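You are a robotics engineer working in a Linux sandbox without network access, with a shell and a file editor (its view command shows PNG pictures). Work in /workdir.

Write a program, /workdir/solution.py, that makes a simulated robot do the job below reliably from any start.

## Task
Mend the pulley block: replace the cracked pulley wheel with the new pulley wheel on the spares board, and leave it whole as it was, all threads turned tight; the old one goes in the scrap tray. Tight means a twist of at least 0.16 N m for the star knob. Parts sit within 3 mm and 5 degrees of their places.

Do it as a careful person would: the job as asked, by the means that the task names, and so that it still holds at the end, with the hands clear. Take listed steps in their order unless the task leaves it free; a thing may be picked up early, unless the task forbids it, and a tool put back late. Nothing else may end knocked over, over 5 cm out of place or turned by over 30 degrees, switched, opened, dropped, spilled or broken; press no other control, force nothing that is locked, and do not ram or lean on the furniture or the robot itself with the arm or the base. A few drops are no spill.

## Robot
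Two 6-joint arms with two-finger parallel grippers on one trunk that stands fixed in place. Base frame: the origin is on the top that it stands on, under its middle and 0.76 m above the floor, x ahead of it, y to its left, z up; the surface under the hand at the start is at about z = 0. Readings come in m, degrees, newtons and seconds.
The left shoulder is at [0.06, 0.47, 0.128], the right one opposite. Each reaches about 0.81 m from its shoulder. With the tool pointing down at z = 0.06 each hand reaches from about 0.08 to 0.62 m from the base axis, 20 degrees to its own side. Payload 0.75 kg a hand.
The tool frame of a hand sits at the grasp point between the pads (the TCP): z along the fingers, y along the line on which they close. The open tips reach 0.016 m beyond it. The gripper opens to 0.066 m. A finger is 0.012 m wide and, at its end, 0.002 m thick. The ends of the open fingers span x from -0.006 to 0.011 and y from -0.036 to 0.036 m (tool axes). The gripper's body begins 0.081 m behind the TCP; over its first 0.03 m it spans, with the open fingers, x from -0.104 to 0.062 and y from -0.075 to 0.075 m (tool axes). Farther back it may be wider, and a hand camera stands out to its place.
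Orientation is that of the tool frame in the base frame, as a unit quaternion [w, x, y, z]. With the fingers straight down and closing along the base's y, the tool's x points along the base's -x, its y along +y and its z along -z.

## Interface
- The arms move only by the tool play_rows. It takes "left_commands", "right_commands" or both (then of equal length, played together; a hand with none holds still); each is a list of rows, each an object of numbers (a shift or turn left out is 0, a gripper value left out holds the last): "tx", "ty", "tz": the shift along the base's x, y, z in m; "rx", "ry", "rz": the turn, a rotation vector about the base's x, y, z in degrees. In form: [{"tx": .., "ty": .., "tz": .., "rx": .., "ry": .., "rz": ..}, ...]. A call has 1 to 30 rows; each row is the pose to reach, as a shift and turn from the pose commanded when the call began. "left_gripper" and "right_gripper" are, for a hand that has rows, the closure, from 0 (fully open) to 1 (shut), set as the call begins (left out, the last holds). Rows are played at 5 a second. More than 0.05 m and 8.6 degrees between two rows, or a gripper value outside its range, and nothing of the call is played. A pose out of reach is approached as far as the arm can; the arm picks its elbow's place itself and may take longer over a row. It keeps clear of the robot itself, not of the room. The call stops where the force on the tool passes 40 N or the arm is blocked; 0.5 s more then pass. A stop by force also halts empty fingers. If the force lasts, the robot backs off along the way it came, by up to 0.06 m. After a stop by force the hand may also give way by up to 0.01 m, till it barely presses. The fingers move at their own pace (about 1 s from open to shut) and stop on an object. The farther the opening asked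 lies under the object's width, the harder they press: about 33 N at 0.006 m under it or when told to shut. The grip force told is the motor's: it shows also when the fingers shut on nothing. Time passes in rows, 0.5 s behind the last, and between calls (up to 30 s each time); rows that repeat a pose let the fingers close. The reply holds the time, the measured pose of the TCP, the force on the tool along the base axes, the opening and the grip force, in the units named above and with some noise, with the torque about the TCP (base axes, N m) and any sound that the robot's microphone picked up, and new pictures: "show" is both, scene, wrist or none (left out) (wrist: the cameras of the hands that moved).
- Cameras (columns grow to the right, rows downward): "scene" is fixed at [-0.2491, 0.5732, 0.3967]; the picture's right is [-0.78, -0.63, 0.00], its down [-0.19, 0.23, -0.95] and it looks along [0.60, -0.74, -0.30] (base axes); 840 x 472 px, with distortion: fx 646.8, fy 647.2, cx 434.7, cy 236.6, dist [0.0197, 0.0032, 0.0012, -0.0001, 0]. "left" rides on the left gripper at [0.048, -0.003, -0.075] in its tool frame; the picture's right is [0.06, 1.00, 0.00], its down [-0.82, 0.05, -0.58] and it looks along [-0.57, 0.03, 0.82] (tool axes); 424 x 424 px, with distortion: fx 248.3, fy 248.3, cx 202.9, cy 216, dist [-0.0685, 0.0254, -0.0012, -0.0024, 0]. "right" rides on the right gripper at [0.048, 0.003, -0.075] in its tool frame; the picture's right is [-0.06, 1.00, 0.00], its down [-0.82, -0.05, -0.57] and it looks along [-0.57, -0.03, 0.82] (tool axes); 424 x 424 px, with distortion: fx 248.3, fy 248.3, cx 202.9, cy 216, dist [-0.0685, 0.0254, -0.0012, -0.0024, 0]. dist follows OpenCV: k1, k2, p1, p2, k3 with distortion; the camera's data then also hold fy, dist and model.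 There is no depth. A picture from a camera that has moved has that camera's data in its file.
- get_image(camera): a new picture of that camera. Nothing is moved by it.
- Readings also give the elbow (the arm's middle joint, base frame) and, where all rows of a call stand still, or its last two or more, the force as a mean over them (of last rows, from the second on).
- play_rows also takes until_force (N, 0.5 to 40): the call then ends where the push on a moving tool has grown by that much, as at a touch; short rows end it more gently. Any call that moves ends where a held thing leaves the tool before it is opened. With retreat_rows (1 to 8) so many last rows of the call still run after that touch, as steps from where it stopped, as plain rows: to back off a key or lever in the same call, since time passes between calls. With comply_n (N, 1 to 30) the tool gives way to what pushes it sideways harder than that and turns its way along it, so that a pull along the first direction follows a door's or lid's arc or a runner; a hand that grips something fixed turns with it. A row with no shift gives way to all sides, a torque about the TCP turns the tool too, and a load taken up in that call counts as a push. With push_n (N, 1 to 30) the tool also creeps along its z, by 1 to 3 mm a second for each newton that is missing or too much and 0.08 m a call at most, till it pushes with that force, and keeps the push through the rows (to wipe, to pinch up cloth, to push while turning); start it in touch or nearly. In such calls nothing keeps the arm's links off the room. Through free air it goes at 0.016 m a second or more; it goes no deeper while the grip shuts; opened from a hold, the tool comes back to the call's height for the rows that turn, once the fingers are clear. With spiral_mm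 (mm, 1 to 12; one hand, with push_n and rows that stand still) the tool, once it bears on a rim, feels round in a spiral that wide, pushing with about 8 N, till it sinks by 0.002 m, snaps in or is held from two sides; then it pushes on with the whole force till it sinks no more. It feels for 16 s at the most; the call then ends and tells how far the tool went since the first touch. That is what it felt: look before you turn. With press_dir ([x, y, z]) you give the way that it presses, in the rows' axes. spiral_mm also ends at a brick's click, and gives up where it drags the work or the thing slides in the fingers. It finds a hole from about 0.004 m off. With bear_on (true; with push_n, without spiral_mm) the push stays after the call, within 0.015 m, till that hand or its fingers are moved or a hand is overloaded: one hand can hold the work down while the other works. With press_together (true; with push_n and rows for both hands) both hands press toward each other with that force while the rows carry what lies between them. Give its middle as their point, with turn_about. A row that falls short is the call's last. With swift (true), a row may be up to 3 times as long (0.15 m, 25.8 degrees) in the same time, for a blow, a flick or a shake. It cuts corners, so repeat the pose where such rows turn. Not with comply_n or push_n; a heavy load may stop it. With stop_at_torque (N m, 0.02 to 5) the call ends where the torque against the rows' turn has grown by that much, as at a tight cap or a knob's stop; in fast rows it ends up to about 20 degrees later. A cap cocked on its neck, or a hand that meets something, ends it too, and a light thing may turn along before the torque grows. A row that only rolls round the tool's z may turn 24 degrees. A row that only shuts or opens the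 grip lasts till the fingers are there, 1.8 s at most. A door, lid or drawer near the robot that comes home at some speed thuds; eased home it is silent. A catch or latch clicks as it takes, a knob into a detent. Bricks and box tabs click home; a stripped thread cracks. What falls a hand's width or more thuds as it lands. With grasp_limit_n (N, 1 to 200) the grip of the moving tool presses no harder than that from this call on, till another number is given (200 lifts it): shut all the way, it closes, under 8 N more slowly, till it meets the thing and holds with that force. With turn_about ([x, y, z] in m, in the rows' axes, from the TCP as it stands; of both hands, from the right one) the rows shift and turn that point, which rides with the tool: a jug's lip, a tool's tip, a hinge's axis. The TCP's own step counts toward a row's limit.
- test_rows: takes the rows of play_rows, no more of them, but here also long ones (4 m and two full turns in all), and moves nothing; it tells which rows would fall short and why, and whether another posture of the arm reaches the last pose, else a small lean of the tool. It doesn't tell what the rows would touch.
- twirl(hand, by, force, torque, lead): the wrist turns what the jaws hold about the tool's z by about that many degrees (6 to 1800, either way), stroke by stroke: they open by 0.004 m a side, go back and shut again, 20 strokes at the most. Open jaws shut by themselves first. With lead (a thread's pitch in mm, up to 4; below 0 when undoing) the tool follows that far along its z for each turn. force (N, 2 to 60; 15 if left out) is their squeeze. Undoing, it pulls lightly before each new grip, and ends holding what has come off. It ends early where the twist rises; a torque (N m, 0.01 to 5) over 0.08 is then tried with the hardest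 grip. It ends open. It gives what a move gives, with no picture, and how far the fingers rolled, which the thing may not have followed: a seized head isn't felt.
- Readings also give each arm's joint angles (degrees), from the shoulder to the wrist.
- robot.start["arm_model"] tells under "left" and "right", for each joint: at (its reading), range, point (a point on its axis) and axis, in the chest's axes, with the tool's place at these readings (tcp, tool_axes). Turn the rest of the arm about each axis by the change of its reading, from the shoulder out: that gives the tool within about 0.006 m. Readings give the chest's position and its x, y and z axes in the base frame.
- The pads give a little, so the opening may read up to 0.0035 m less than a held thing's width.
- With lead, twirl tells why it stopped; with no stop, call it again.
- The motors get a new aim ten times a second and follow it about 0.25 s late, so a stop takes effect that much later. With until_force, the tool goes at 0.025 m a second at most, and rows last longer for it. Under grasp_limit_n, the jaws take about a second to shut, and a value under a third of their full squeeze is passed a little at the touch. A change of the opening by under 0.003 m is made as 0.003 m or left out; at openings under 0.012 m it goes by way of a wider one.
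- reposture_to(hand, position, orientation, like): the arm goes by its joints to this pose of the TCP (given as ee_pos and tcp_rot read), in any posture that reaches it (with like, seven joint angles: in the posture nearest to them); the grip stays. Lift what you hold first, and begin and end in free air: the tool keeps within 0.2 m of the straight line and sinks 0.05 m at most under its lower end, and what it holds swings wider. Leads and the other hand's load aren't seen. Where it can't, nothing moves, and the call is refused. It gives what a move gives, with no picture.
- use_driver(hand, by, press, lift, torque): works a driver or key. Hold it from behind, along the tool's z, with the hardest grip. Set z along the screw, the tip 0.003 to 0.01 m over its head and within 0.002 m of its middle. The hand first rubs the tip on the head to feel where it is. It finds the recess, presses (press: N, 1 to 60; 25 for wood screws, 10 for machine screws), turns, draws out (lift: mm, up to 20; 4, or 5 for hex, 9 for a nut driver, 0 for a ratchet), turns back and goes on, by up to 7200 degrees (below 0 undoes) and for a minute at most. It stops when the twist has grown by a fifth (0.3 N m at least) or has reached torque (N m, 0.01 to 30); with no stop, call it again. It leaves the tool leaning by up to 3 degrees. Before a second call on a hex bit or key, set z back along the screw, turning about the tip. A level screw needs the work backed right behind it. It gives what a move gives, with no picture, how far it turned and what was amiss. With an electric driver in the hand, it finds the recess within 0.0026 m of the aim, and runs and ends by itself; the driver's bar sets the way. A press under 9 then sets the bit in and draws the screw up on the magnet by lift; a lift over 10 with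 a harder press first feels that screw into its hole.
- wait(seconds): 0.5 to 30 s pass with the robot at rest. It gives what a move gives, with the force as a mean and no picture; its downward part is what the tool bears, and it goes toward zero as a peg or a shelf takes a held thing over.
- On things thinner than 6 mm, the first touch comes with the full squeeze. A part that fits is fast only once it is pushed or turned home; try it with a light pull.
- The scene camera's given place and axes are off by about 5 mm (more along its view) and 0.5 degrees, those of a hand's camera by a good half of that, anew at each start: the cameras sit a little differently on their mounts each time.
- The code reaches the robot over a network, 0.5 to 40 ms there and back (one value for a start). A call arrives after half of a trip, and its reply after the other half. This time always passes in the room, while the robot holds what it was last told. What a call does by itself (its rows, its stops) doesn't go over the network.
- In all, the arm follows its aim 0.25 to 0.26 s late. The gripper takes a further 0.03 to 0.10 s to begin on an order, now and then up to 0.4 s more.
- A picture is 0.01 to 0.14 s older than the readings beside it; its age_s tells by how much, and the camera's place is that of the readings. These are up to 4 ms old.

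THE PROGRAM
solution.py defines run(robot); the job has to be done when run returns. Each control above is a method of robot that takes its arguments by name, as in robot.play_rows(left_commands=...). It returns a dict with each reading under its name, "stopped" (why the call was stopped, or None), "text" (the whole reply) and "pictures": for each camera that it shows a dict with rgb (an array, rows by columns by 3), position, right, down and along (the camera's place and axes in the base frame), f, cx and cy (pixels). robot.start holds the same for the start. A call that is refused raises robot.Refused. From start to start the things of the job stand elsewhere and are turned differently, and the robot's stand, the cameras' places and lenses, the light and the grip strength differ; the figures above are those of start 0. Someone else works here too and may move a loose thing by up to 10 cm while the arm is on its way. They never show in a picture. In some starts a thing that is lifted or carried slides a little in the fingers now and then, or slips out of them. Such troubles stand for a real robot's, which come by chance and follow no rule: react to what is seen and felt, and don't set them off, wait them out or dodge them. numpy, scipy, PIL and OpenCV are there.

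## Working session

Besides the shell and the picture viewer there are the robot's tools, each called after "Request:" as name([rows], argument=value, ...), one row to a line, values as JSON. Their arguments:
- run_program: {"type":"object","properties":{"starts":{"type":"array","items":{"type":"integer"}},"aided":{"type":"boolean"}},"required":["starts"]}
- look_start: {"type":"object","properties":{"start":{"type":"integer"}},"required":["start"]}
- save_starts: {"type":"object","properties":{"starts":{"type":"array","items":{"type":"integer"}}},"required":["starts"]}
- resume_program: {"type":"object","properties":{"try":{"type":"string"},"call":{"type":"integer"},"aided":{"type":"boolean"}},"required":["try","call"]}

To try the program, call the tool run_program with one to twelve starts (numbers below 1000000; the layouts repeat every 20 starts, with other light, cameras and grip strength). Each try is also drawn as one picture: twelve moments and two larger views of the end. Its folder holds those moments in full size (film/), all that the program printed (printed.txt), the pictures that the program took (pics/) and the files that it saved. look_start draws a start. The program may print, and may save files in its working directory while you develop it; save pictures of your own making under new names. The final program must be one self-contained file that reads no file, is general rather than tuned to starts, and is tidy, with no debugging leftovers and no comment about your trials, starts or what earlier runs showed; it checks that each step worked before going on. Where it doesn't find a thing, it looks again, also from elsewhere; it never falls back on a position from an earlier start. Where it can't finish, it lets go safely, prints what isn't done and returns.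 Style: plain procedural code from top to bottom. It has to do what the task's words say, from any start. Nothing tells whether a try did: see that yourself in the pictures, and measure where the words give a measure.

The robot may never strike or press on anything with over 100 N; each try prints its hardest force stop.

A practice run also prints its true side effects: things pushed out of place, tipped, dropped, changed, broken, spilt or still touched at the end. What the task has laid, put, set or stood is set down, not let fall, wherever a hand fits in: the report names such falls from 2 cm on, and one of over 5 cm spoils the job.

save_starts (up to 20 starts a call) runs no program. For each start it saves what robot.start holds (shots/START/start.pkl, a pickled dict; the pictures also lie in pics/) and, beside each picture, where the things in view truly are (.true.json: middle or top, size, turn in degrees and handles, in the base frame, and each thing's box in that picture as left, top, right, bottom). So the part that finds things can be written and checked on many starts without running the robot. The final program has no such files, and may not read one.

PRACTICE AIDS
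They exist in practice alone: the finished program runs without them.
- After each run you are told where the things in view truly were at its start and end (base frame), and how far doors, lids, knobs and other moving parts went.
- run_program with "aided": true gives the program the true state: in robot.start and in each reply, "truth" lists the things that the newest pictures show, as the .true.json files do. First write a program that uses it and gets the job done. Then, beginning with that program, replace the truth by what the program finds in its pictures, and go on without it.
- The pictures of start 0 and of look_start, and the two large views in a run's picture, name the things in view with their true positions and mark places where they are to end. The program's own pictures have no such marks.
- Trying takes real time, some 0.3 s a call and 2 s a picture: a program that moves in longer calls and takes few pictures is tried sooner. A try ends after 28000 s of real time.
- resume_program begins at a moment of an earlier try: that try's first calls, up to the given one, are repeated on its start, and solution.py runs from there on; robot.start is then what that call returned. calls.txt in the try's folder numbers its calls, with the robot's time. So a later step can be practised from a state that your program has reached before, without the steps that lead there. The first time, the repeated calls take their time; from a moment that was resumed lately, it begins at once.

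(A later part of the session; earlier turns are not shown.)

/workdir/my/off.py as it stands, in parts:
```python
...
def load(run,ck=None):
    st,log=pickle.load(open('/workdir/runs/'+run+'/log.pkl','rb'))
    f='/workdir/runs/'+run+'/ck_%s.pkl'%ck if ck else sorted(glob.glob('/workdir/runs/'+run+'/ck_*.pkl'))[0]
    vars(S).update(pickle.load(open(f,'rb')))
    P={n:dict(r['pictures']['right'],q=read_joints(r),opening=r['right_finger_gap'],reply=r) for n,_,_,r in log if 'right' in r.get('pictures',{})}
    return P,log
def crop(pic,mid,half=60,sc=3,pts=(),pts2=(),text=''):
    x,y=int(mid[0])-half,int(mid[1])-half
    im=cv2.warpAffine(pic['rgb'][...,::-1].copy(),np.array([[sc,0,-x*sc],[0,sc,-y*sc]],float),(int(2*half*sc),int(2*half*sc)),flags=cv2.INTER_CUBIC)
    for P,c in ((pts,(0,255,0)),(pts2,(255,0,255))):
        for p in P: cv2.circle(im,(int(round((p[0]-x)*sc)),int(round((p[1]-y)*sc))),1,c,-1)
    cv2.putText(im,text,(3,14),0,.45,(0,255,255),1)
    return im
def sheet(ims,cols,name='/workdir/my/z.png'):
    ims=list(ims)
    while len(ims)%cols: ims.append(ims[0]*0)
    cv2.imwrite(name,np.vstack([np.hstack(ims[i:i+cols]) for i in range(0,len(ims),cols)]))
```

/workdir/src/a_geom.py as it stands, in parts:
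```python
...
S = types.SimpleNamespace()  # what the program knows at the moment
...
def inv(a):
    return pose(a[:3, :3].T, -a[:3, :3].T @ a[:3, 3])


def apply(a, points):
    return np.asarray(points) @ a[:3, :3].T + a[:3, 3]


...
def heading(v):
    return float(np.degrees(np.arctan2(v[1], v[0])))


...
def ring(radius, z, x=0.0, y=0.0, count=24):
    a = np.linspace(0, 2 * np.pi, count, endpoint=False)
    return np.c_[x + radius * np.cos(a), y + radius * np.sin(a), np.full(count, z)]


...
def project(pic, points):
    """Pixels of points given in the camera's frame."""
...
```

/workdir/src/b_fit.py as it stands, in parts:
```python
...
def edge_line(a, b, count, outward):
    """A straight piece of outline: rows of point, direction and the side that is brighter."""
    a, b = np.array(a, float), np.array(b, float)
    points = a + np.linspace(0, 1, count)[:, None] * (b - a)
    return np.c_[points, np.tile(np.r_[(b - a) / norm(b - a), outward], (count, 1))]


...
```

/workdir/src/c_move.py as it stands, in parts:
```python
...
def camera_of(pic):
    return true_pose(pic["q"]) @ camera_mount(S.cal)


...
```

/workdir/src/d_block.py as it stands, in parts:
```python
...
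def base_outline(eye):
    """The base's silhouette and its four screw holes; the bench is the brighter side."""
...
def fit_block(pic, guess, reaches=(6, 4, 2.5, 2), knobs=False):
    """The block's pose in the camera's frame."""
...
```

```bash
cd /workdir && cat my/dev.py my/show.py my/off.py my/e3.py my/a11.py
```

```text
# dev helpers, exec'd after the program's source
import pickle, glob, time, os, copy
np.set_printoptions(precision=2,suppress=True,linewidth=200)
class Rec:
    def __init__(s,robot): s.r=robot;s.start=robot.start;s.Refused=robot.Refused;s.log=[];s.n=0
    def __getattr__(s,name):
        f=getattr(s.r,name)
        def g(**k):
            r=f(**k);s.n+=1;s.log.append((s.n,name,k,r));return r
        return g
def truth(name,r=None):
    t=(r or S.reply).get('truth',[]);t=t['things'] if isinstance(t,dict) else t
    return [(x['centre'],x['yaw'],x['tilt']) for x in t if x['name']==name]
def checkpoint(tag):
    d={k:v for k,v in vars(S).items() if k!='robot'};d['calls']=S.robot.n
    pickle.dump(d,open('ck_%s.pkl'%tag,'wb'));print('checkpoint',tag,'call',S.robot.n)
def restore(robot,path):
    d=pickle.load(open('/workdir/runs/'+path,'rb'));robot.n=d.pop('calls');vars(S).update(d);S.robot=robot
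def st(tag=''):
    h=inv(S.block)@hand();r=S.reply
    print(S.robot.n,tag,'hand',h[:3,3]*1000,'head %.0f'%heading(-h[:3,0]),'z',np.degrees(h[:2,2]),'gap %.1f'%(1000*opening()),r['right_finger_force'],'F',r['right_ft_force'],'M',r['right_moment'],r['stopped'] or '')
def extra():
    print('   >>',[l for l in S.reply['text'].split('\n') if not l.startswith(('left','right_','chest','time','right joints'))])
def run(robot):
    robot=Rec(robot)
    try: experiment(robot)
    finally: pickle.dump((robot.start,robot.log),open('log.pkl','wb'))
import sys,pickle,cv2,numpy as np
# show.py RUN cols crop(x0,y0,x1,y1|full) scale call...
st,log=pickle.load(open('runs/'+sys.argv[1]+'/log.pkl','rb'))
cols=int(sys.argv[2]);c=[0,0,424,424] if sys.argv[3]=='full' else list(map(int,sys.argv[3].split(',')));sc=float(sys.argv[4])
P={n:r['pictures']['right']['rgb'] for n,_,_,r in log if 'right' in r.get('pictures',{})}
ns=[]
for a in sys.argv[5:]:
    if '-' in a: lo,hi=map(int,a.split('-'));ns+=[n for n in P if lo<=n<=hi]
    else: ns.append(min(P,key=lambda n:abs(n-int(a))))
ims=[]
for n in ns:
    im=cv2.resize(P[n][c[1]:c[3],c[0]:c[2],::-1],None,fx=sc,fy=sc,interpolation=cv2.INTER_CUBIC if sc>1 else cv2.INTER_AREA).copy();cv2.putText(im,str(n),(4,16),0,.55,(0,255,255),1);ims.append(im)
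while len(ims)%cols: ims.append(ims[0]*0)
cv2.imwrite('my/z.png',np.vstack([np.hstack(ims[i:i+cols]) for i in range(0,len(ims),cols)]))
import glob,pickle,sys
for f in sorted(glob.glob('/workdir/src/[a-y]_*.py')): exec(open(f).read())
np.set_printoptions(precision=2,suppress=True,linewidth=200)
def load(run,ck=None):
    st,log=pickle.load(open('/workdir/runs/'+run+'/log.pkl','rb'))
    f='/workdir/runs/'+run+'/ck_%s.pkl'%ck if ck else sorted(glob.glob('/workdir/runs/'+run+'/ck_*.pkl'))[0]
    vars(S).update(pickle.load(open(f,'rb')))
    P={n:dict(r['pictures']['right'],q=read_joints(r),opening=r['right_finger_gap'],reply=r) for n,_,_,r in log if 'right' in r.get('pictures',{})}
    return P,log
def crop(pic,mid,half=60,sc=3,pts=(),pts2=(),text=''):
    x,y=int(mid[0])-half,int(mid[1])-half
    im=cv2.warpAffine(pic['rgb'][...,::-1].copy(),np.array([[sc,0,-x*sc],[0,sc,-y*sc]],float),(int(2*half*sc),int(2*half*sc)),flags=cv2.INTER_CUBIC)
    for P,c in ((pts,(0,255,0)),(pts2,(255,0,255))):
        for p in P: cv2.circle(im,(int(round((p[0]-x)*sc)),int(round((p[1]-y)*sc))),1,c,-1)
    cv2.putText(im,text,(3,14),0,.45,(0,255,255),1)
    return im
def sheet(ims,cols,name='/workdir/my/z.png'):
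    ims=list(ims)
    while len(ims)%cols: ims.append(ims[0]*0)
    cv2.imwrite(name,np.vstack([np.hstack(ims[i:i+cols]) for i in range(0,len(ims),cols)]))
T=lambda x,y,z,h=0:S.block@pose(pointing_down(h),[x,y,z])
def unscrew(x,verbose):
    z=.0905;grip(.05)
    move(T(x,0,.125,-120))
    plan=[240]*9+[300]
    for i,a in enumerate(plan):
        settle(T(x,0,z,-120),within=.8*MM);grip(0)
        if i==0: spin(30,rate=5,free=False);a-=30
        if i<9:
            spin(a,a/360*.00125+.0005,free=False)
            if verbose and i%3==0: st('turned')
            z+=240/360*.00125;grip(.05);spin(-240,rate=23)
        else:
            move(shifted(true_pose(S.goal),.003*UP),free=False)
            for k in range(7): spin(40,.0003,free=False);st('last') if verbose else 0
    move(shifted(true_pose(S.goal),.008*UP),step=.002,free=False);st('pull')
    if hand()[2,3]-z<.008: raise Exception('not off')
    move(T(x,0,.13,160),step=.005);st();look()
def put(x,y,z,h=0):
    move(T(x,y,.13,h));look();move(T(x,y,z+.012,h));move(T(x,y,z+.004,h),step=.002);move(T(x,y,z-.001,h),step=.001,free=False);st('put')
    grip(opening()+.016);move(T(x,y,z+.03,h),step=.006);look();move(T(x,y,.12,h));look()
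def take(x,y,z,w,lift,h=0):
    grip(min(.066,w+.018));move(T(x,y,.13,h));move(T(x,y,z+.02,h));look();settle(T(x,y,z,h));st('at');look();grip(0);st('grip');look()
    move(T(x,y,z+lift,h),step=.002,free=False);st('lift');look();doubt_lag(.3);move(T(x,y,.13,h));look()
def experiment(robot):
    start_up(robot);clear_left_arm()
    find_block();measure_friction()
    r,pics=survey_block();print('lag',S.lag)
    unscrew(-.05,True);put(-.1,-.11,.024)
    unscrew(.05,False);put(.1,-.11,.024)
    checkpoint('knobs')
    take(-.054,0,.0755,.023,.024);put(-.05,-.11,.0175)
    take(.046,0,.0755,.023,.024);put(.04,-.11,.0175)
    take(-.004,0,.063,.034,.032);put(0,-.19,.0175)
    checkpoint('plate')
    take(-.054,0,.0585,.019,.042);put(-.005,-.11,.0175)
    checkpoint('spacer')
    take(-.054,0,.038,.056,.062);put(-.05,.11,.0175)
    for h in (0,-90,-170):
        move(T(0,-.1 if h>-100 else 0,.16,h));look()
    checkpoint('bare')
    print('lag',S.lag)
exec(open('/workdir/my/off.py').read())
P,log=load('008_start2')
def knob_outline(eye,g):
    a=np.linspace(0,2*np.pi,72,endpoint=False)
    r=g[0]+g[1]*np.cos(6*a)+g[5]*np.cos(12*a);dr=-6*g[1]*np.sin(6*a)-12*g[5]*np.sin(12*a)
    out=np.c_[np.cos(a),np.sin(a),0*a];side=np.cross(UP,out)
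    pts=out*r[:,None];al=side*r[:,None]+out*dr[:,None];al/=np.linalg.norm(al,axis=1)[:,None];n=np.cross(al,UP)
    pts[:,2]=np.where(((eye-pts)*n).sum(1)>0,g[2],g[3])
    return np.r_[np.c_[pts,al,n],edge_ring(g[4],.0255,count=18,sign=-1)]
g=np.array([17.8,1.7,14,23.5,4.2,0])*MM
D=[];ims=[]
for n,pic in P.items():
    if n>30 and n not in (104,106,184,186):continue
    if n<=30: ks=[S.block@pose(None,[x,0,.0665]) for x in (-.05,.05)]
    else: ks=[S.block@pose(None,[-.1 if n<150 else .1,-.11,0])]
    for K in ks:
        guess=inv(camera_of(pic))@K
        if guess[2,3]>.17:continue
        rgb=pic['rgb'].astype('f4');im=-channel(pic,[1,-1,0])
        f=fit_outline(pic,im,guess,lambda e:knob_outline(e,g),lambda s:hidden(pic),[4,4,2,1,1,10],(7,4,2.5,2),8)
        if f.good<50:continue
        o=knob_outline(inv(f.seen)[:3,3],g);goal,nr,vis,fd=measure_edges(pic,im,f.seen,o,2.5,8,hidden(pic))
        D.append((pic,f.seen,goal,nr,fd));print(n,f.good,round(f.share,2),f.six[:3]*1000,np.degrees(f.six[3:]))
        ims.append(crop(pic,project(pic,f.seen[:3,3]+f.seen[:3,2]*.02),55,2.5,goal[fd],project(pic,apply(f.seen,o[:,:3]))))
def fn(x):
    gg=x[:6]*MM;out=[]
    for i,(pic,seen,goal,nr,fd) in enumerate(D):
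        T=seen@twist(x[6+6*i:12+6*i]*[MM,MM,MM,.002,.002,.05]);o=knob_outline(inv(seen)[:3,3],gg)
        out+=[((project(pic,apply(T,o[:,:3]))-goal)*nr).sum(1)[fd],x[6+6*i:12+6*i]*[.1,.1,3,1,1,.1]]
    return np.concatenate(out)
r=least_squares(fn,np.r_[g/MM,np.zeros(6*len(D))],loss='cauchy',f_scale=.5);print(r.x[:6],np.median(abs(r.fun)))
sheet(ims[-4:],4)
```

```bash
cd /workdir && cat runs/008_start2/printed.txt | cut -c1-220 | head -80; cat > my/a12.py <<'E'
exec(open('/workdir/my/off.py').read())
P,log=load('008_start2')
print(S.cal, S.block[:3,3], heading(S.block[:3,0]))
r=P[4]['reply'] if 4 in P else P[min(P)]['reply']
t=r['truth'];t=t['things'] if isinstance(t,dict) else t
for x in t: print(x)
E
python3 my/a12.py
```

```text
lag [-0.15 -1.26 -0.41  0.09 -0.   -0.04  0.15  0.95  0.56  0.18  0.22  0.3  -0.38 -0.79 -5.01  0.73  0.68  0.05]
37 turned hand [-49.79   0.19  91.17] head 120 z [-0.04 -0.15] gap 34.7 32.7 F [-0.7, -3.8, -12.2] M [0.18, -0.15, -0.03] 
55 turned hand [-50.06  -3.37  93.31] head 120 z [ 0.25 -0.3 ] gap 34.3 33.5 F [2.3, -1.2, -11.8] M [0.05, -0.19, -0.09] 
70 turned hand [-51.47   1.43  95.04] head 120 z [-0.5   0.19] gap 34.7 32.9 F [-0.3, -2.9, -7.7] M [0.1, -0.03, -0.13] 
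86 last hand [-50.58   0.18 101.09] head -80 z [ 0.04 -0.03] gap 34.7 32.8 F [0.6, 1.5, -5.8] M [-0.24, 0.01, 0.03] 
87 last hand [-49.7   -0.04 102.1 ] head -40 z [ 0.16 -0.17] gap 34.7 33.0 F [-0.3, -2.8, -6.8] M [0.27, -0.06, -0.04] 
88 last hand [-49.     0.27 102.42] head 0 z [ 0.33 -0.27] gap 34.7 33.2 F [2.5, 4.3, -2.9] M [-0.2, 0.13, -0.05] 
89 last hand [-48.85   0.36 103.35] head 40 z [ 0.48 -0.35] gap 34.7 33.3 F [1.4, 4.5, -4.8] M [0.08, -0.01, -0.03] 
90 last hand [-48.65   0.71 103.66] head 80 z [ 0.4  -0.15] gap 34.7 33.2 F [-0.1, 0.6, -5.8] M [0.09, -0.05, -0.03] 
91 last hand [-49.04   0.5  104.69] head 120 z [ 0.47 -0.22] gap 34.7 33.3 F [0.9, 5.6, -3.9] M [0.0, 0.01, -0.05] 
92 last hand [-49.4    0.84 104.98] head 153 z [ 0.38 -0.11] gap 34.7 32.2 F [1.6, 5.1, -3.0] M [-0.12, 0.05, -0.01] 
93 pull hand [-50.26   1.13 110.09] head 153 z [0.16 0.01] gap 34.7 32.9 F [0.9, 0.2, -7.3] M [0.24, -0.04, -0.02] 
94  hand [-51.06   1.4  129.38] head 153 z [0.17 0.02] gap 34.7 33.1 F [0.4, 0.2, -8.1] M [0.26, -0.07, -0.03] 
101 put hand [-100.58 -110.29   22.94] head -1 z [0.1  0.14] gap 34.7 33.3 F [0.3, 1.4, 4.5] M [-0.22, 0.19, -0.03] 
173 pull hand [ 48.16   1.96 108.45] head 157 z [-0.63 -0.19] gap 37.4 33.7 F [0.7, -0.3, -7.7] M [0.22, -0.08, -0.04] 
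174  hand [ 48.89   1.36 127.12] head 157 z [-0.46 -0.21] gap 37.4 33.0 F [0.1, -0.8, -7.1] M [0.26, -0.08, -0.01] 
181 put hand [  99.75 -110.51   22.94] head -1 z [0.02 0.15] gap 37.4 33.2 F [0.6, 1.3, 2.2] M [-0.19, 0.17, -0.1] 
checkpoint knobs call 186
195 at hand [-53.87   0.25  76.02] head -0 z [-0.02  0.01] gap 41.4 0.1 F [0.8, 1.9, 5.1] M [-0.23, 0.19, -0.02] 
197 grip hand [-54.     1.35  75.1 ] head -0 z [-0.19  0.17] gap 33.4 32.4 F [-1.3, -2.4, 5.9] M [0.09, 0.03, -0.04] 
199 lift hand [-52.22   1.57  98.19] head 0 z [ 0.4  -0.03] gap 33.4 33.1 F [0.4, 6.1, -10.9] M [0.32, -0.2, -0.01] 
Traceback (most recent call last):
  File "solution.py", line 661, in run
    try: experiment(robot)
         ~~~~~~~~~~^^^^^^^
  File "solution.py", line 694, in experiment
    take(-.054,0,.0755,.023,.024);put(-.05,-.11,.0175)
                                  ~~~^^^^^^^^^^^^^^^^^
  File "solution.py", line 682, in put
    move(T(x,y,.13,h));look();move(T(x,y,z+.012,h));move(T(x,y,z+.004,h),step=.002);move(T(x,y,z-.001,h),step=.001,free=False);st('put')
                              ~~~~^^^^^^^^^^^^^^^^^
  File "solution.py", line 398, in move
    return play(path[1:] + [path[-1]], free, **options)
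  File "solution.py", line 355, in play
    note(S.robot.play_rows(right_commands=[row_of(gap(chain(a)[0], first)) for a in batch], **options))
         ~~~~~~~~~~~~~~~~~^^^^^^^^^^^^^^^^^^^^^^^^^^^^^^^^^^^^^^^^^^^^^^^^^^^^^^^^^^^^^^^^^^^^^^^^^^^^
  File "solution.py", line 644, in g
    r=f(**k);s.n+=1;s.log.append((s.n,name,k,r));return r
Refused: row 1 steps farther than a row can; nothing moved
[-0.   -0.32 -0.34  0.45 -0.82  3.28  0.    0.27 -0.8   3.25  5.07  0.   -1.43 -2.51 -0.25 -0.05 -0.01  0.07] [ 0.2  -0.08  0.  ] 87.30996676089654
{'name': 'pulley bracket', 'centre': [0.19, -0.08, 0.038], 'size': [0.23, 0.09, 0.076], 'yaw': -93.0, 'tilt': 0, 'foot_top_z': [0.0, 0.076]}
{'name': 'pulley wheel', 'centre': [0.193, -0.03, 0.031], 'size': [0.056, 0.056, 0.02], 'yaw': -93.0, 'tilt': 0, 'foot_top_z': [0.021, 0.041]}
{'name': 'nylon washer', 'centre': [0.193, -0.03, 0.062], 'size': [0.023, 0.023, 0.008], 'yaw': -93.0, 'tilt': 0, 'foot_top_z': [0.058, 0.066]}
{'name': 'brass spacer', 'centre': [0.188, -0.13, 0.046], 'size': [0.019, 0.019, 0.009], 'yaw': -93.0, 'tilt': 0, 'foot_top_z': [0.041, 0.05]}
{'name': 'pulley wheel', 'centre': [0.299, -0.332, 0.018], 'size': [0.056, 0.056, 0.02], 'yaw': 107.0, 'tilt': 18, 'foot_top_z': [0.0, 0.037]}
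{'name': 'nylon washer', 'centre': [0.188, -0.13, 0.062], 'size': [0.023, 0.023, 0.008], 'yaw': -93.0, 'tilt': 0, 'foot_top_z': [0.058, 0.066]}
{'name': 'cover plate', 'centre': [0.19, -0.08, 0.054], 'size': [0.16, 0.034, 0.008], 'yaw': -93.0, 'tilt': 0, 'foot_top_z': [0.05, 0.058]}
{'name': 'star knob', 'centre': [0.193, -0.03, 0.079], 'size': [0.039, 0.036, 0.025], 'yaw': -93.0, 'tilt': 0, 'foot_top_z': [0.067, 0.092]}
{'name': 'star knob', 'centre': [0.188, -0.13, 0.079], 'size': [0.039, 0.036, 0.025], 'yaw': -93.0, 'tilt': 0, 'foot_top_z': [0.067, 0.092]}
{'name': 'cracked pulley wheel', 'centre': [0.188, -0.13, 0.031], 'size': [0.056, 0.056, 0.02], 'yaw': -93.0, 'tilt': 0, 'foot_top_z': [0.021, 0.041]}
{'name': 'scrap', 'top': [0.2, 0.132, 0.004], 'size': [0.124, 0.124], 'yaw': -101.0}
{'name': 'tee shirt', 'centre': [0.486, 0.36, 0.022], 'corners': [[0.301, 0.275, 0.009], [0.741, 0.246, 0.003], [0.746, 0.445, 0.013], [0.241, 0.395, 0.002]], 'top_z': 0.077, 'own_corners': [[0.741, 0.246, 0.003], [0.741, 0.408, 0.009], [0.396, 0.455, 0.035], [0.385, 0.253, 0.046]], 'lies_open': 0.34, 'neck': [0.265, 0.364, 0.008]}
{'name': 'spares board', 'centre': [0.319, -0.392, 0.011], 'size': [0.12, 0.12, 0.022], 'yaw': -75.0, 'tilt': 0, 'foot_top_z': [0.0, 0.022]}
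{'name': 'pulley block leaflet', 'centre': [0.506, -0.012, 0.133], 'size': [0.42, 0.193, 0.265], 'yaw': -110.0, 'tilt': 0, 'foot_top_z': [0.0, 0.265]}
{'name': 'shorts', 'centre': [0.489, 0.559, 0.01], 'corners': [[0.279, 0.405, 0.002], [0.742, 0.488, 0.014], [0.689, 0.689, 0.013], [0.247, 0.69, 0.004]], 'top_z': 0.04, 'own_corners': [[0.227, 0.656, 0.002], [0.277, 0.425, 0.002], [0.742, 0.488, 0.014], [0.687, 0.686, 0.002]], 'lies_open': 0.49, 'neck': [0.722, 0.569, 0.006]}
{'name': 'sports vest', 'centre': [0.47, 0.657, 0.037], 'corners': [[0.658, 0.555, 0.043], [0.699, 0.65, 0.013], [0.265, 0.716, 0.004], [0.283, 0.58, 0.031]], 'top_z': 0.09, 'own_corners': [[0.264, 0.697, 0.002], [0.693, 0.634, 0.009], [0.564, 0.665, 0.041], [0.338, 0.698, 0.04]], 'lies_open': 0.3, 'neck': [0.446, 0.671, 0.072]}
```

```bash
cd /workdir && cat > my/a12.py <<'E'
exec(open('/workdir/my/off.py').read())
P,log=load('008_start2')
print(list(P))
ims=[]
for n in list(P)[:13]:
    pic=P[n];g=inv(camera_of(pic))@S.block
    f=fit_block(pic,g);print(n,f.good,round(f.share,2),f.six[:3]*1000,np.degrees(f.six[3:]),camera_of(pic)[2,3])
for n in (list(P)[2],list(P)[5],list(P)[7],list(P)[11]):
    pic=P[n];g=inv(camera_of(pic))@S.block
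    f=fit_block(pic,g);o=base_outline(inv(f.seen)[:3,3])
    pts=[o[:,:3]]
    for x in (-.05,.05): pts+=[ring(.028,.041,x,count=40),ring(.0195,.090,x,count=6),ring(.0042,.092,x,count=8)]
    pts+=[edge_line([-.08,s*.017,.058],[.08,s*.017,.058],30,[0,0,0])[:,:3] for s in (1,-1)]+[edge_line([s*.08,-.017,.058],[s*.08,.017,.058],8,[0,0,0])[:,:3] for s in (1,-1)]
    ims.append(crop(pic,(212,180),180,2,project(pic,apply(f.seen,np.concatenate(pts))),text=str(n)))
sheet(ims,2)
E
python3 my/a12.py
```

```text
[3, 9, 11, 13, 15, 17, 19, 21, 23, 25, 27, 29, 95, 98, 104, 106, 175, 178, 184, 186, 190, 196, 198, 200, 202, 204]
3 136 0.99 [-0.08  0.06 -0.66] [-0.68 -0.22 -0.06] 0.3447752059407538
9 97 0.99 [-0.57  0.1   0.29] [ 0.1  -0.24  0.06] 0.2755352552355339
11 140 0.95 [ 0.09  0.06 -0.2 ] [-0.65  0.1   0.06] 0.21195839833562882
13 98 0.96 [-0.3  -0.1   0.33] [-0.44 -0.02 -0.02] 0.244692232951679
15 142 0.97 [-0.12  0.04 -0.18] [ 0.22 -0.08 -0.  ] 0.242678351654671
17 114 1.0 [-0.11  0.09 -0.31] [-0.35 -0.21 -0.01] 0.2451119693804924
19 99 0.94 [-0.24 -0.79 -0.72] [-0.26 -0.95  0.22] 0.2444858460888359
21 111 0.92 [ 0.14  0.08 -0.05] [ 0.07 -0.43  0.11] 0.22763825604568846
23 92 0.98 [-0.6   0.42 -0.6 ] [-0.62 -0.32 -0.05] 0.24796629338798032
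25 188 1.0 [-0.25 -0.22  0.02] [-0.47 -0.37 -0.01] 0.3140109108044855
27 92 1.0 [-0.04 -0.16 -0.66] [-0.17 -0.75  0.02] 0.21078406053227275
29 113 0.9 [-0.19 -0.21  0.3 ] [-0.2  -0.22 -0.04] 0.21213603346782306
95 56 0.89 [-1.93  0.1  -0.42] [ 0.26  0.22 -0.79] 0.2045876271834262
```

View /workdir/my/z.png

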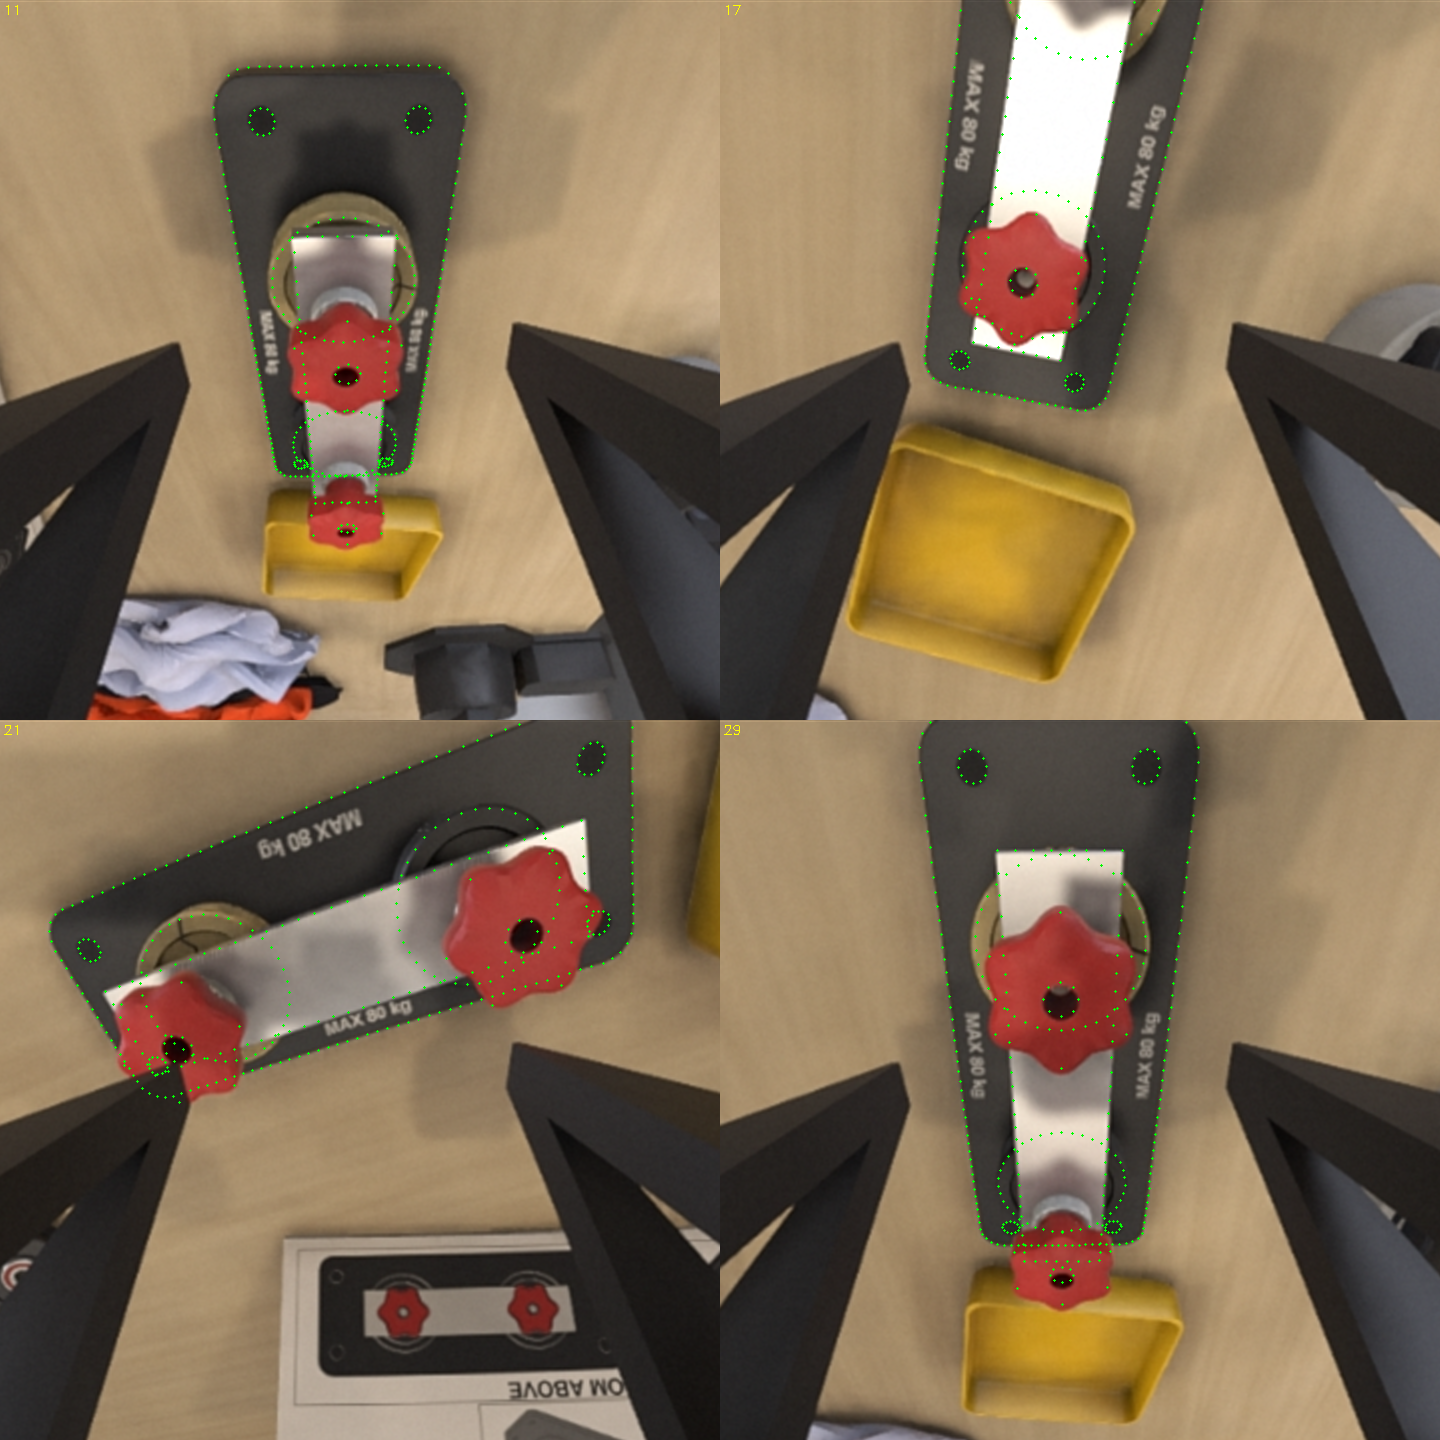

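```bash
cd /workdir && python3 my/show.py 008_start2 4 full 1 95 98 104 190 196 198 200 202
```

```text
(no output)
```

View /workdir/my/z.png

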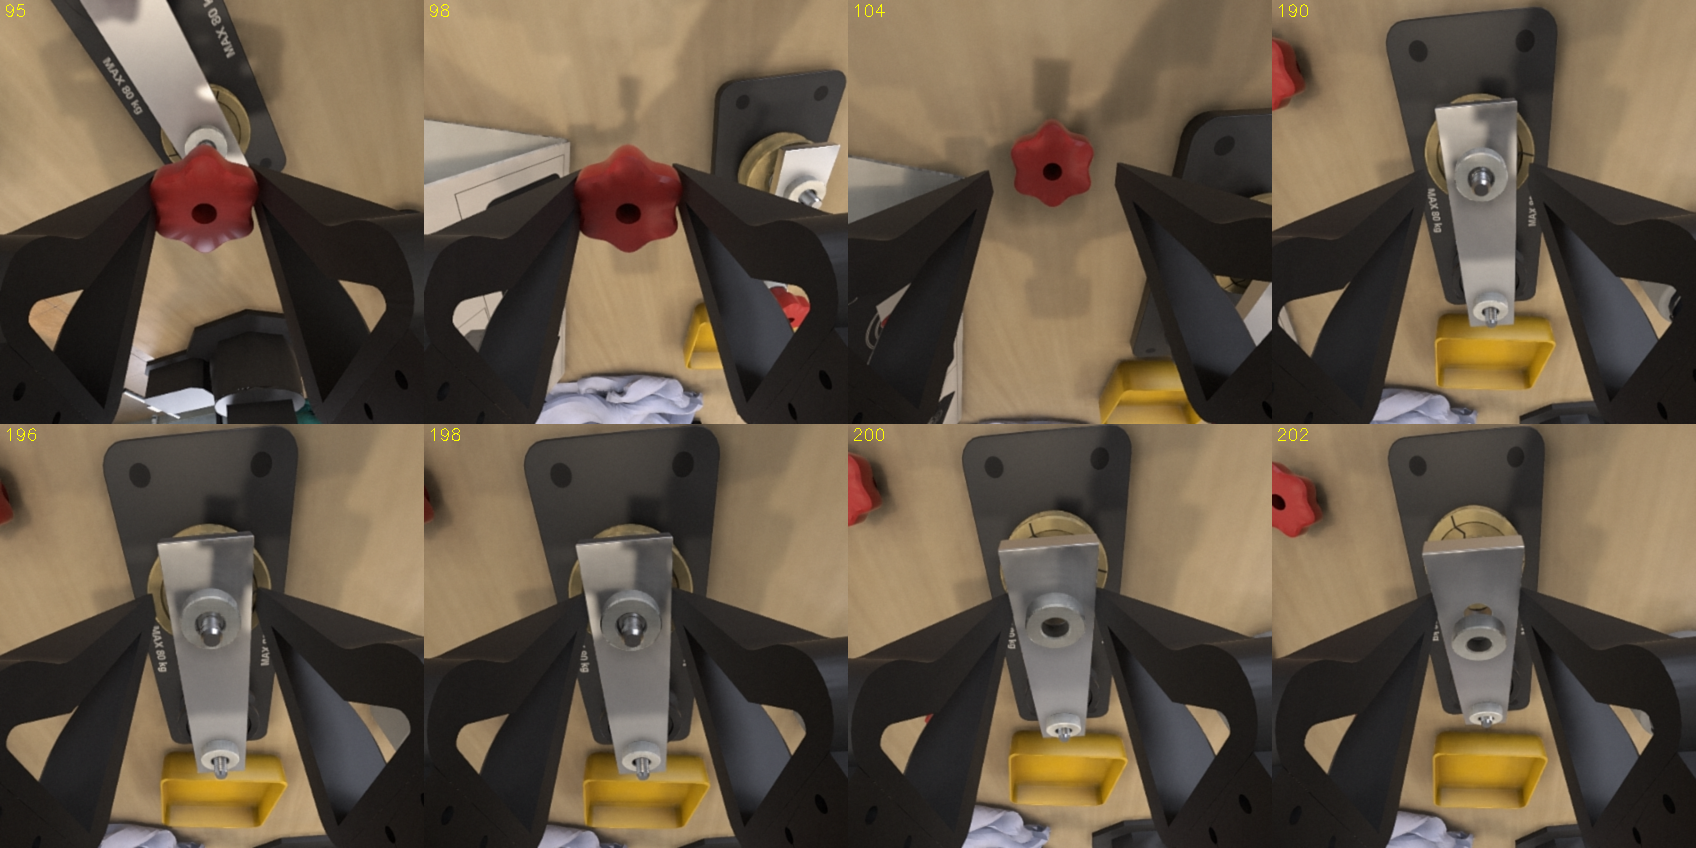

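```bash
cd /workdir && ls shots/0 shots/0/pics && cat > my/a13.py <<'E'
import json,glob,cv2,numpy as np,pickle
ims=[]
for s in range(20):
    T={}
    for f in glob.glob('shots/%d/pics/*.true.json'%s):
        t=json.load(open(f));t=t['things'] if isinstance(t,dict) else t
        for x in t: T[(x['name'],str(x.get('centre',x.get('top'))))]=x
    im=np.full((400,330,3),255,'u1');k=400
    px=lambda p:(int(20+p[0]*k),int(120-p[1]*k))
    cv2.circle(im,px((0,0)),int(.05*k),(0,0,0),1);cv2.circle(im,px((.06,-.47)),int(.07*k),(0,0,0),1);cv2.circle(im,px((.06,-.47)),int(.57*k),(200,200,200),1)
    for x in T.values():
        c=x.get('centre',x.get('top'))
        if 'corners' in x: cv2.polylines(im,[np.array([px(p) for p in x['corners']])],1,(200,150,150));continue
        if 'size' not in x: continue
        if x['name'] in('nylon washer','brass spacer','star knob','cover plate'):continue
        a=np.radians(x.get('yaw',0));R=np.array([[np.cos(a),-np.sin(a)],[np.sin(a),np.cos(a)]])
        P=[px(np.array(c[:2])+R@(np.array(x['size'][:2])*q/2)) for q in ((1,1),(1,-1),(-1,-1),(-1,1))]
        col={'scrap':(0,200,255),'pulley bracket':(0,0,0),'spares board':(0,100,150),'pulley wheel':(0,0,255),'cracked pulley wheel':(0,160,0)}.get(x['name'],(255,0,0))
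        cv2.polylines(im,[np.array(P)],1,col)
        if col==(255,0,0): cv2.putText(im,x['name'][-8:],px(c),0,.35,col)
    cv2.putText(im,str(s),(5,15),0,.5,(0,0,0));im[-1]=0;im[:,-1]=0;ims.append(im)
cv2.imwrite('my/z.png',np.vstack([np.hstack(ims[i:i+5]) for i in range(0,20,5)]))
st=pickle.load(open('shots/0/start.pkl','rb'));print(st['arm_model']['right']['range'])
E
python3 my/a13.py
```

```text
shots/0:
pics
start.pkl

shots/0/pics:
000_left.json
000_left.png
000_left.true.json
000_right.json
000_right.png
000_right.true.json
000_scene.json
000_scene.png
000_scene.true.json
[[-175.0, 175.0], [-104.0, 70.0], [0.0, 0.0], [2.0, 178.0], [-175.0, 175.0], [-105.0, 126.0], [-175.0, 175.0]]
```

View /workdir/my/z.png

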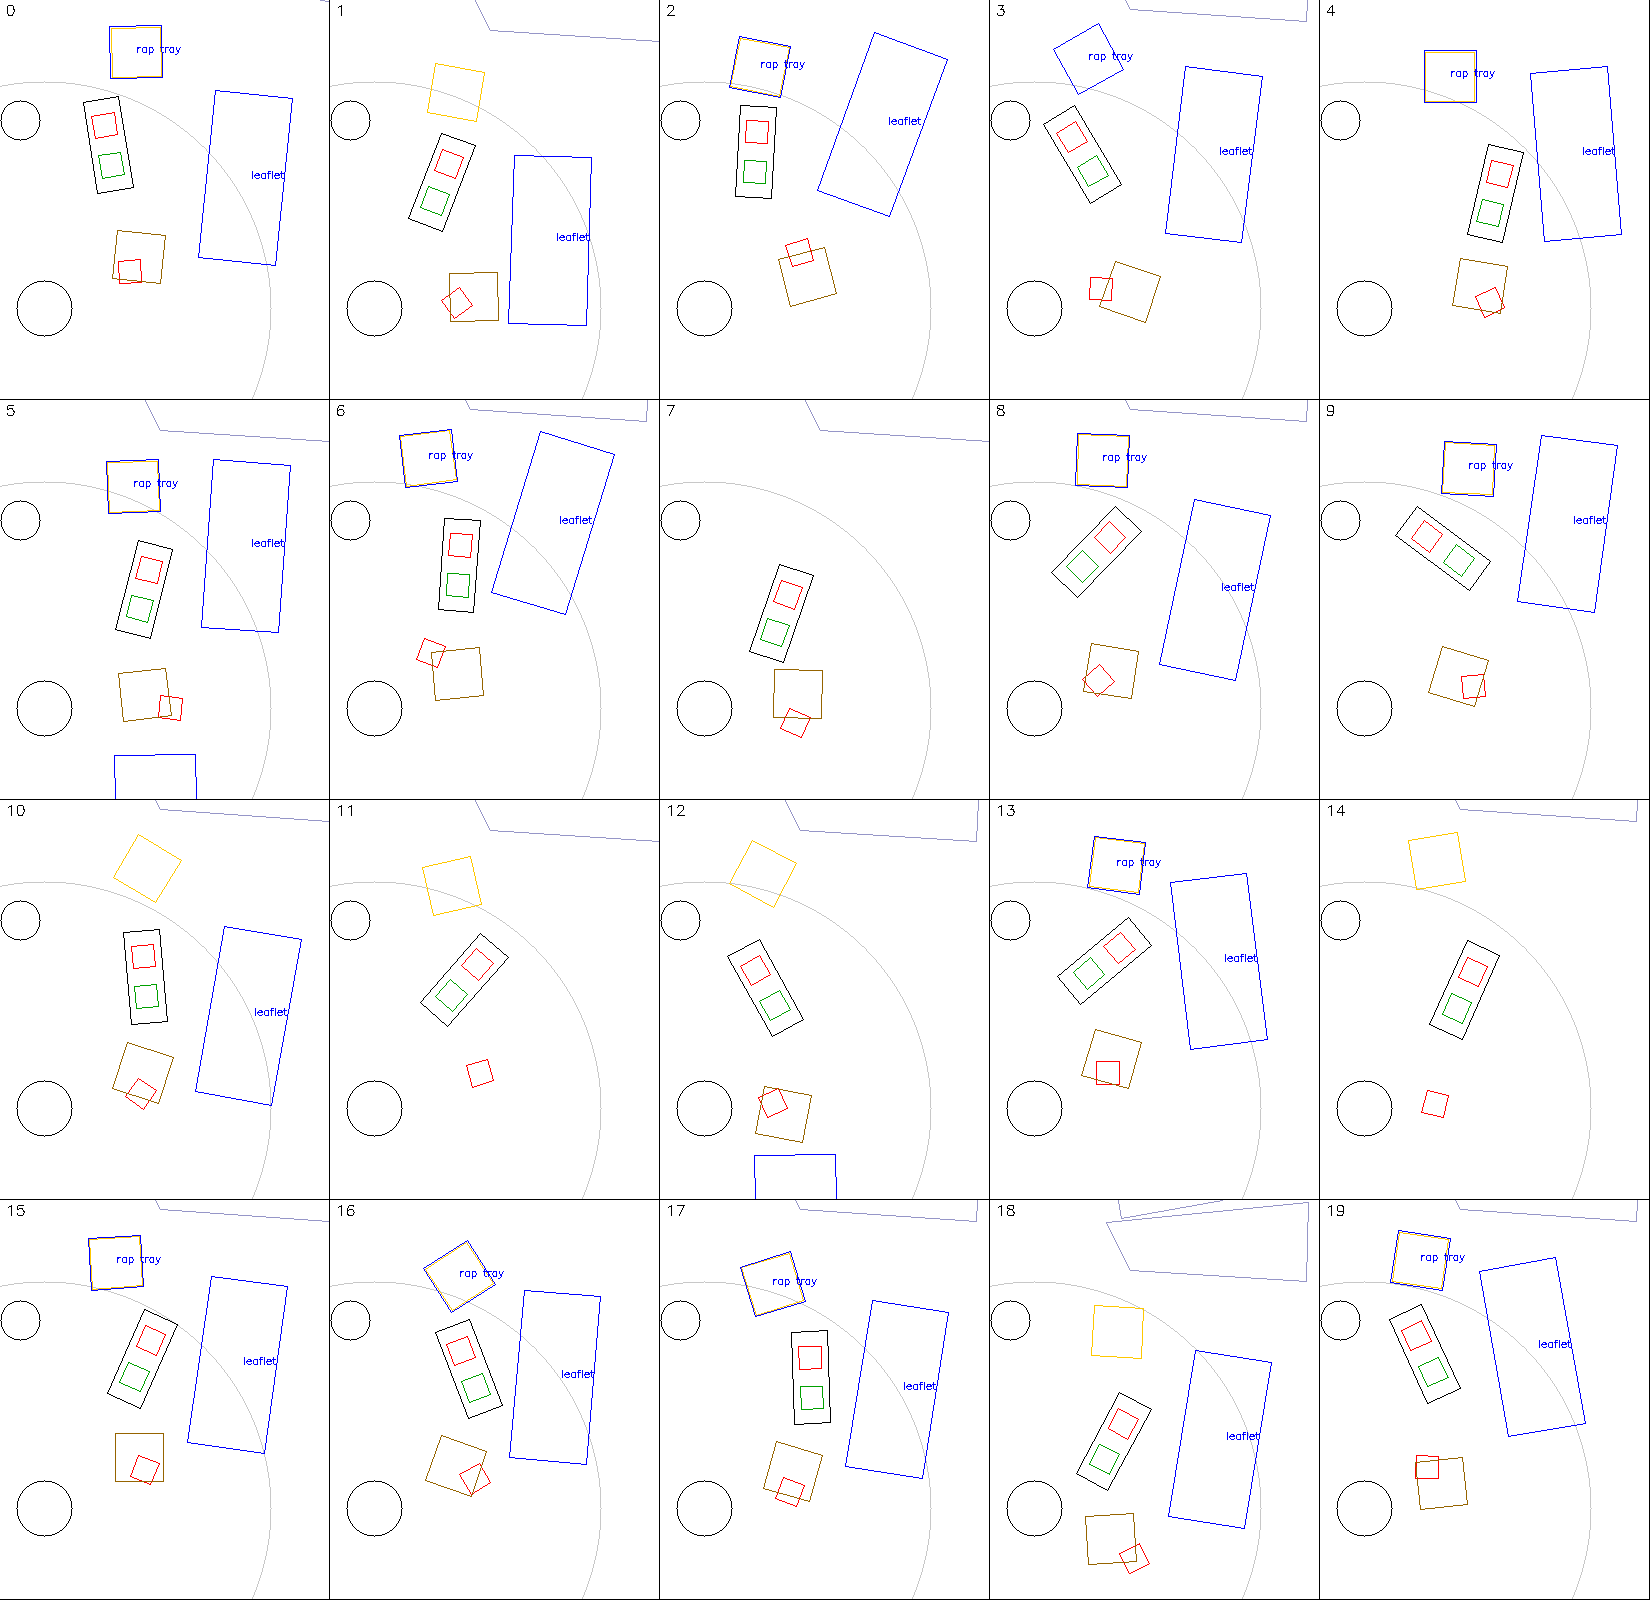

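```bash
cd /workdir && python3 -c "
import cv2,numpy as np
ims=[cv2.resize(cv2.imread('shots/%d/pics/000_scene.png'%s),(700,394),interpolation=cv2.INTER_AREA) for s in (5,7,12,18)]
cv2.imwrite('my/z.png',np.vstack([np.hstack(ims[:2]),np.hstack(ims[2:])]))
import json,glob
N={}
for f in glob.glob('shots/*/pics/*.true.json'):
    t=json.load(open(f));t=t['things'] if isinstance(t,dict) else t
    for x in t: N.setdefault(x['name'],{})[f.split('/')[1]]=(x.get('centre'),x.get('size'),x.get('tilt'))
for k,v in N.items(): print(k,len(v),v if len(v)<4 else list(v.items())[0])
"

```

```text
pulley bracket 20 ('3', ([0.181, -0.086, 0.038], [0.23, 0.09, 0.076], 0))
pulley wheel 20 ('3', ([0.227, -0.423, 0.016], [0.056, 0.056, 0.02], 13))
nylon washer 20 ('3', ([0.207, -0.128, 0.062], [0.023, 0.023, 0.008], 0))
cover plate 20 ('3', ([0.181, -0.086, 0.054], [0.16, 0.034, 0.008], 0))
star knob 20 ('3', ([0.207, -0.128, 0.079], [0.039, 0.036, 0.025], 0))
cracked pulley wheel 20 ('3', ([0.207, -0.128, 0.031], [0.056, 0.056, 0.02], 0))
pulley block leaflet 16 ('3', ([0.509, -0.087, 0.133], [0.42, 0.193, 0.265], 0))
scrap tray 13 ('3', ([0.196, 0.152, 0.016], [0.13, 0.13, 0.032], 0))
table box left latch 17 ('3', ([0.287, -0.527, 0.119], None, None))
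spares board 18 ('3', ([0.301, -0.429, 0.011], [0.12, 0.12, 0.022], 0))
tee shirt 15 ('3', ([0.486, 0.36, 0.022], None, None))
brass spacer 9 ('8', ([0.181, -0.116, 0.046], [0.019, 0.019, 0.009], 0))
scrap 18 ('8', (None, [0.124, 0.124], None))
storage box 2 {'5': ([0.34, -0.75, 0.08], [0.326, 0.202, 0.16], 0), '12': ([0.29, -0.75, 0.08], [0.326, 0.202, 0.16], 0)}
shorts 7 ('11', ([0.539, 0.509, 0.01], None, None))
sports vest 7 ('11', ([0.52, 0.607, 0.037], None, None))
```

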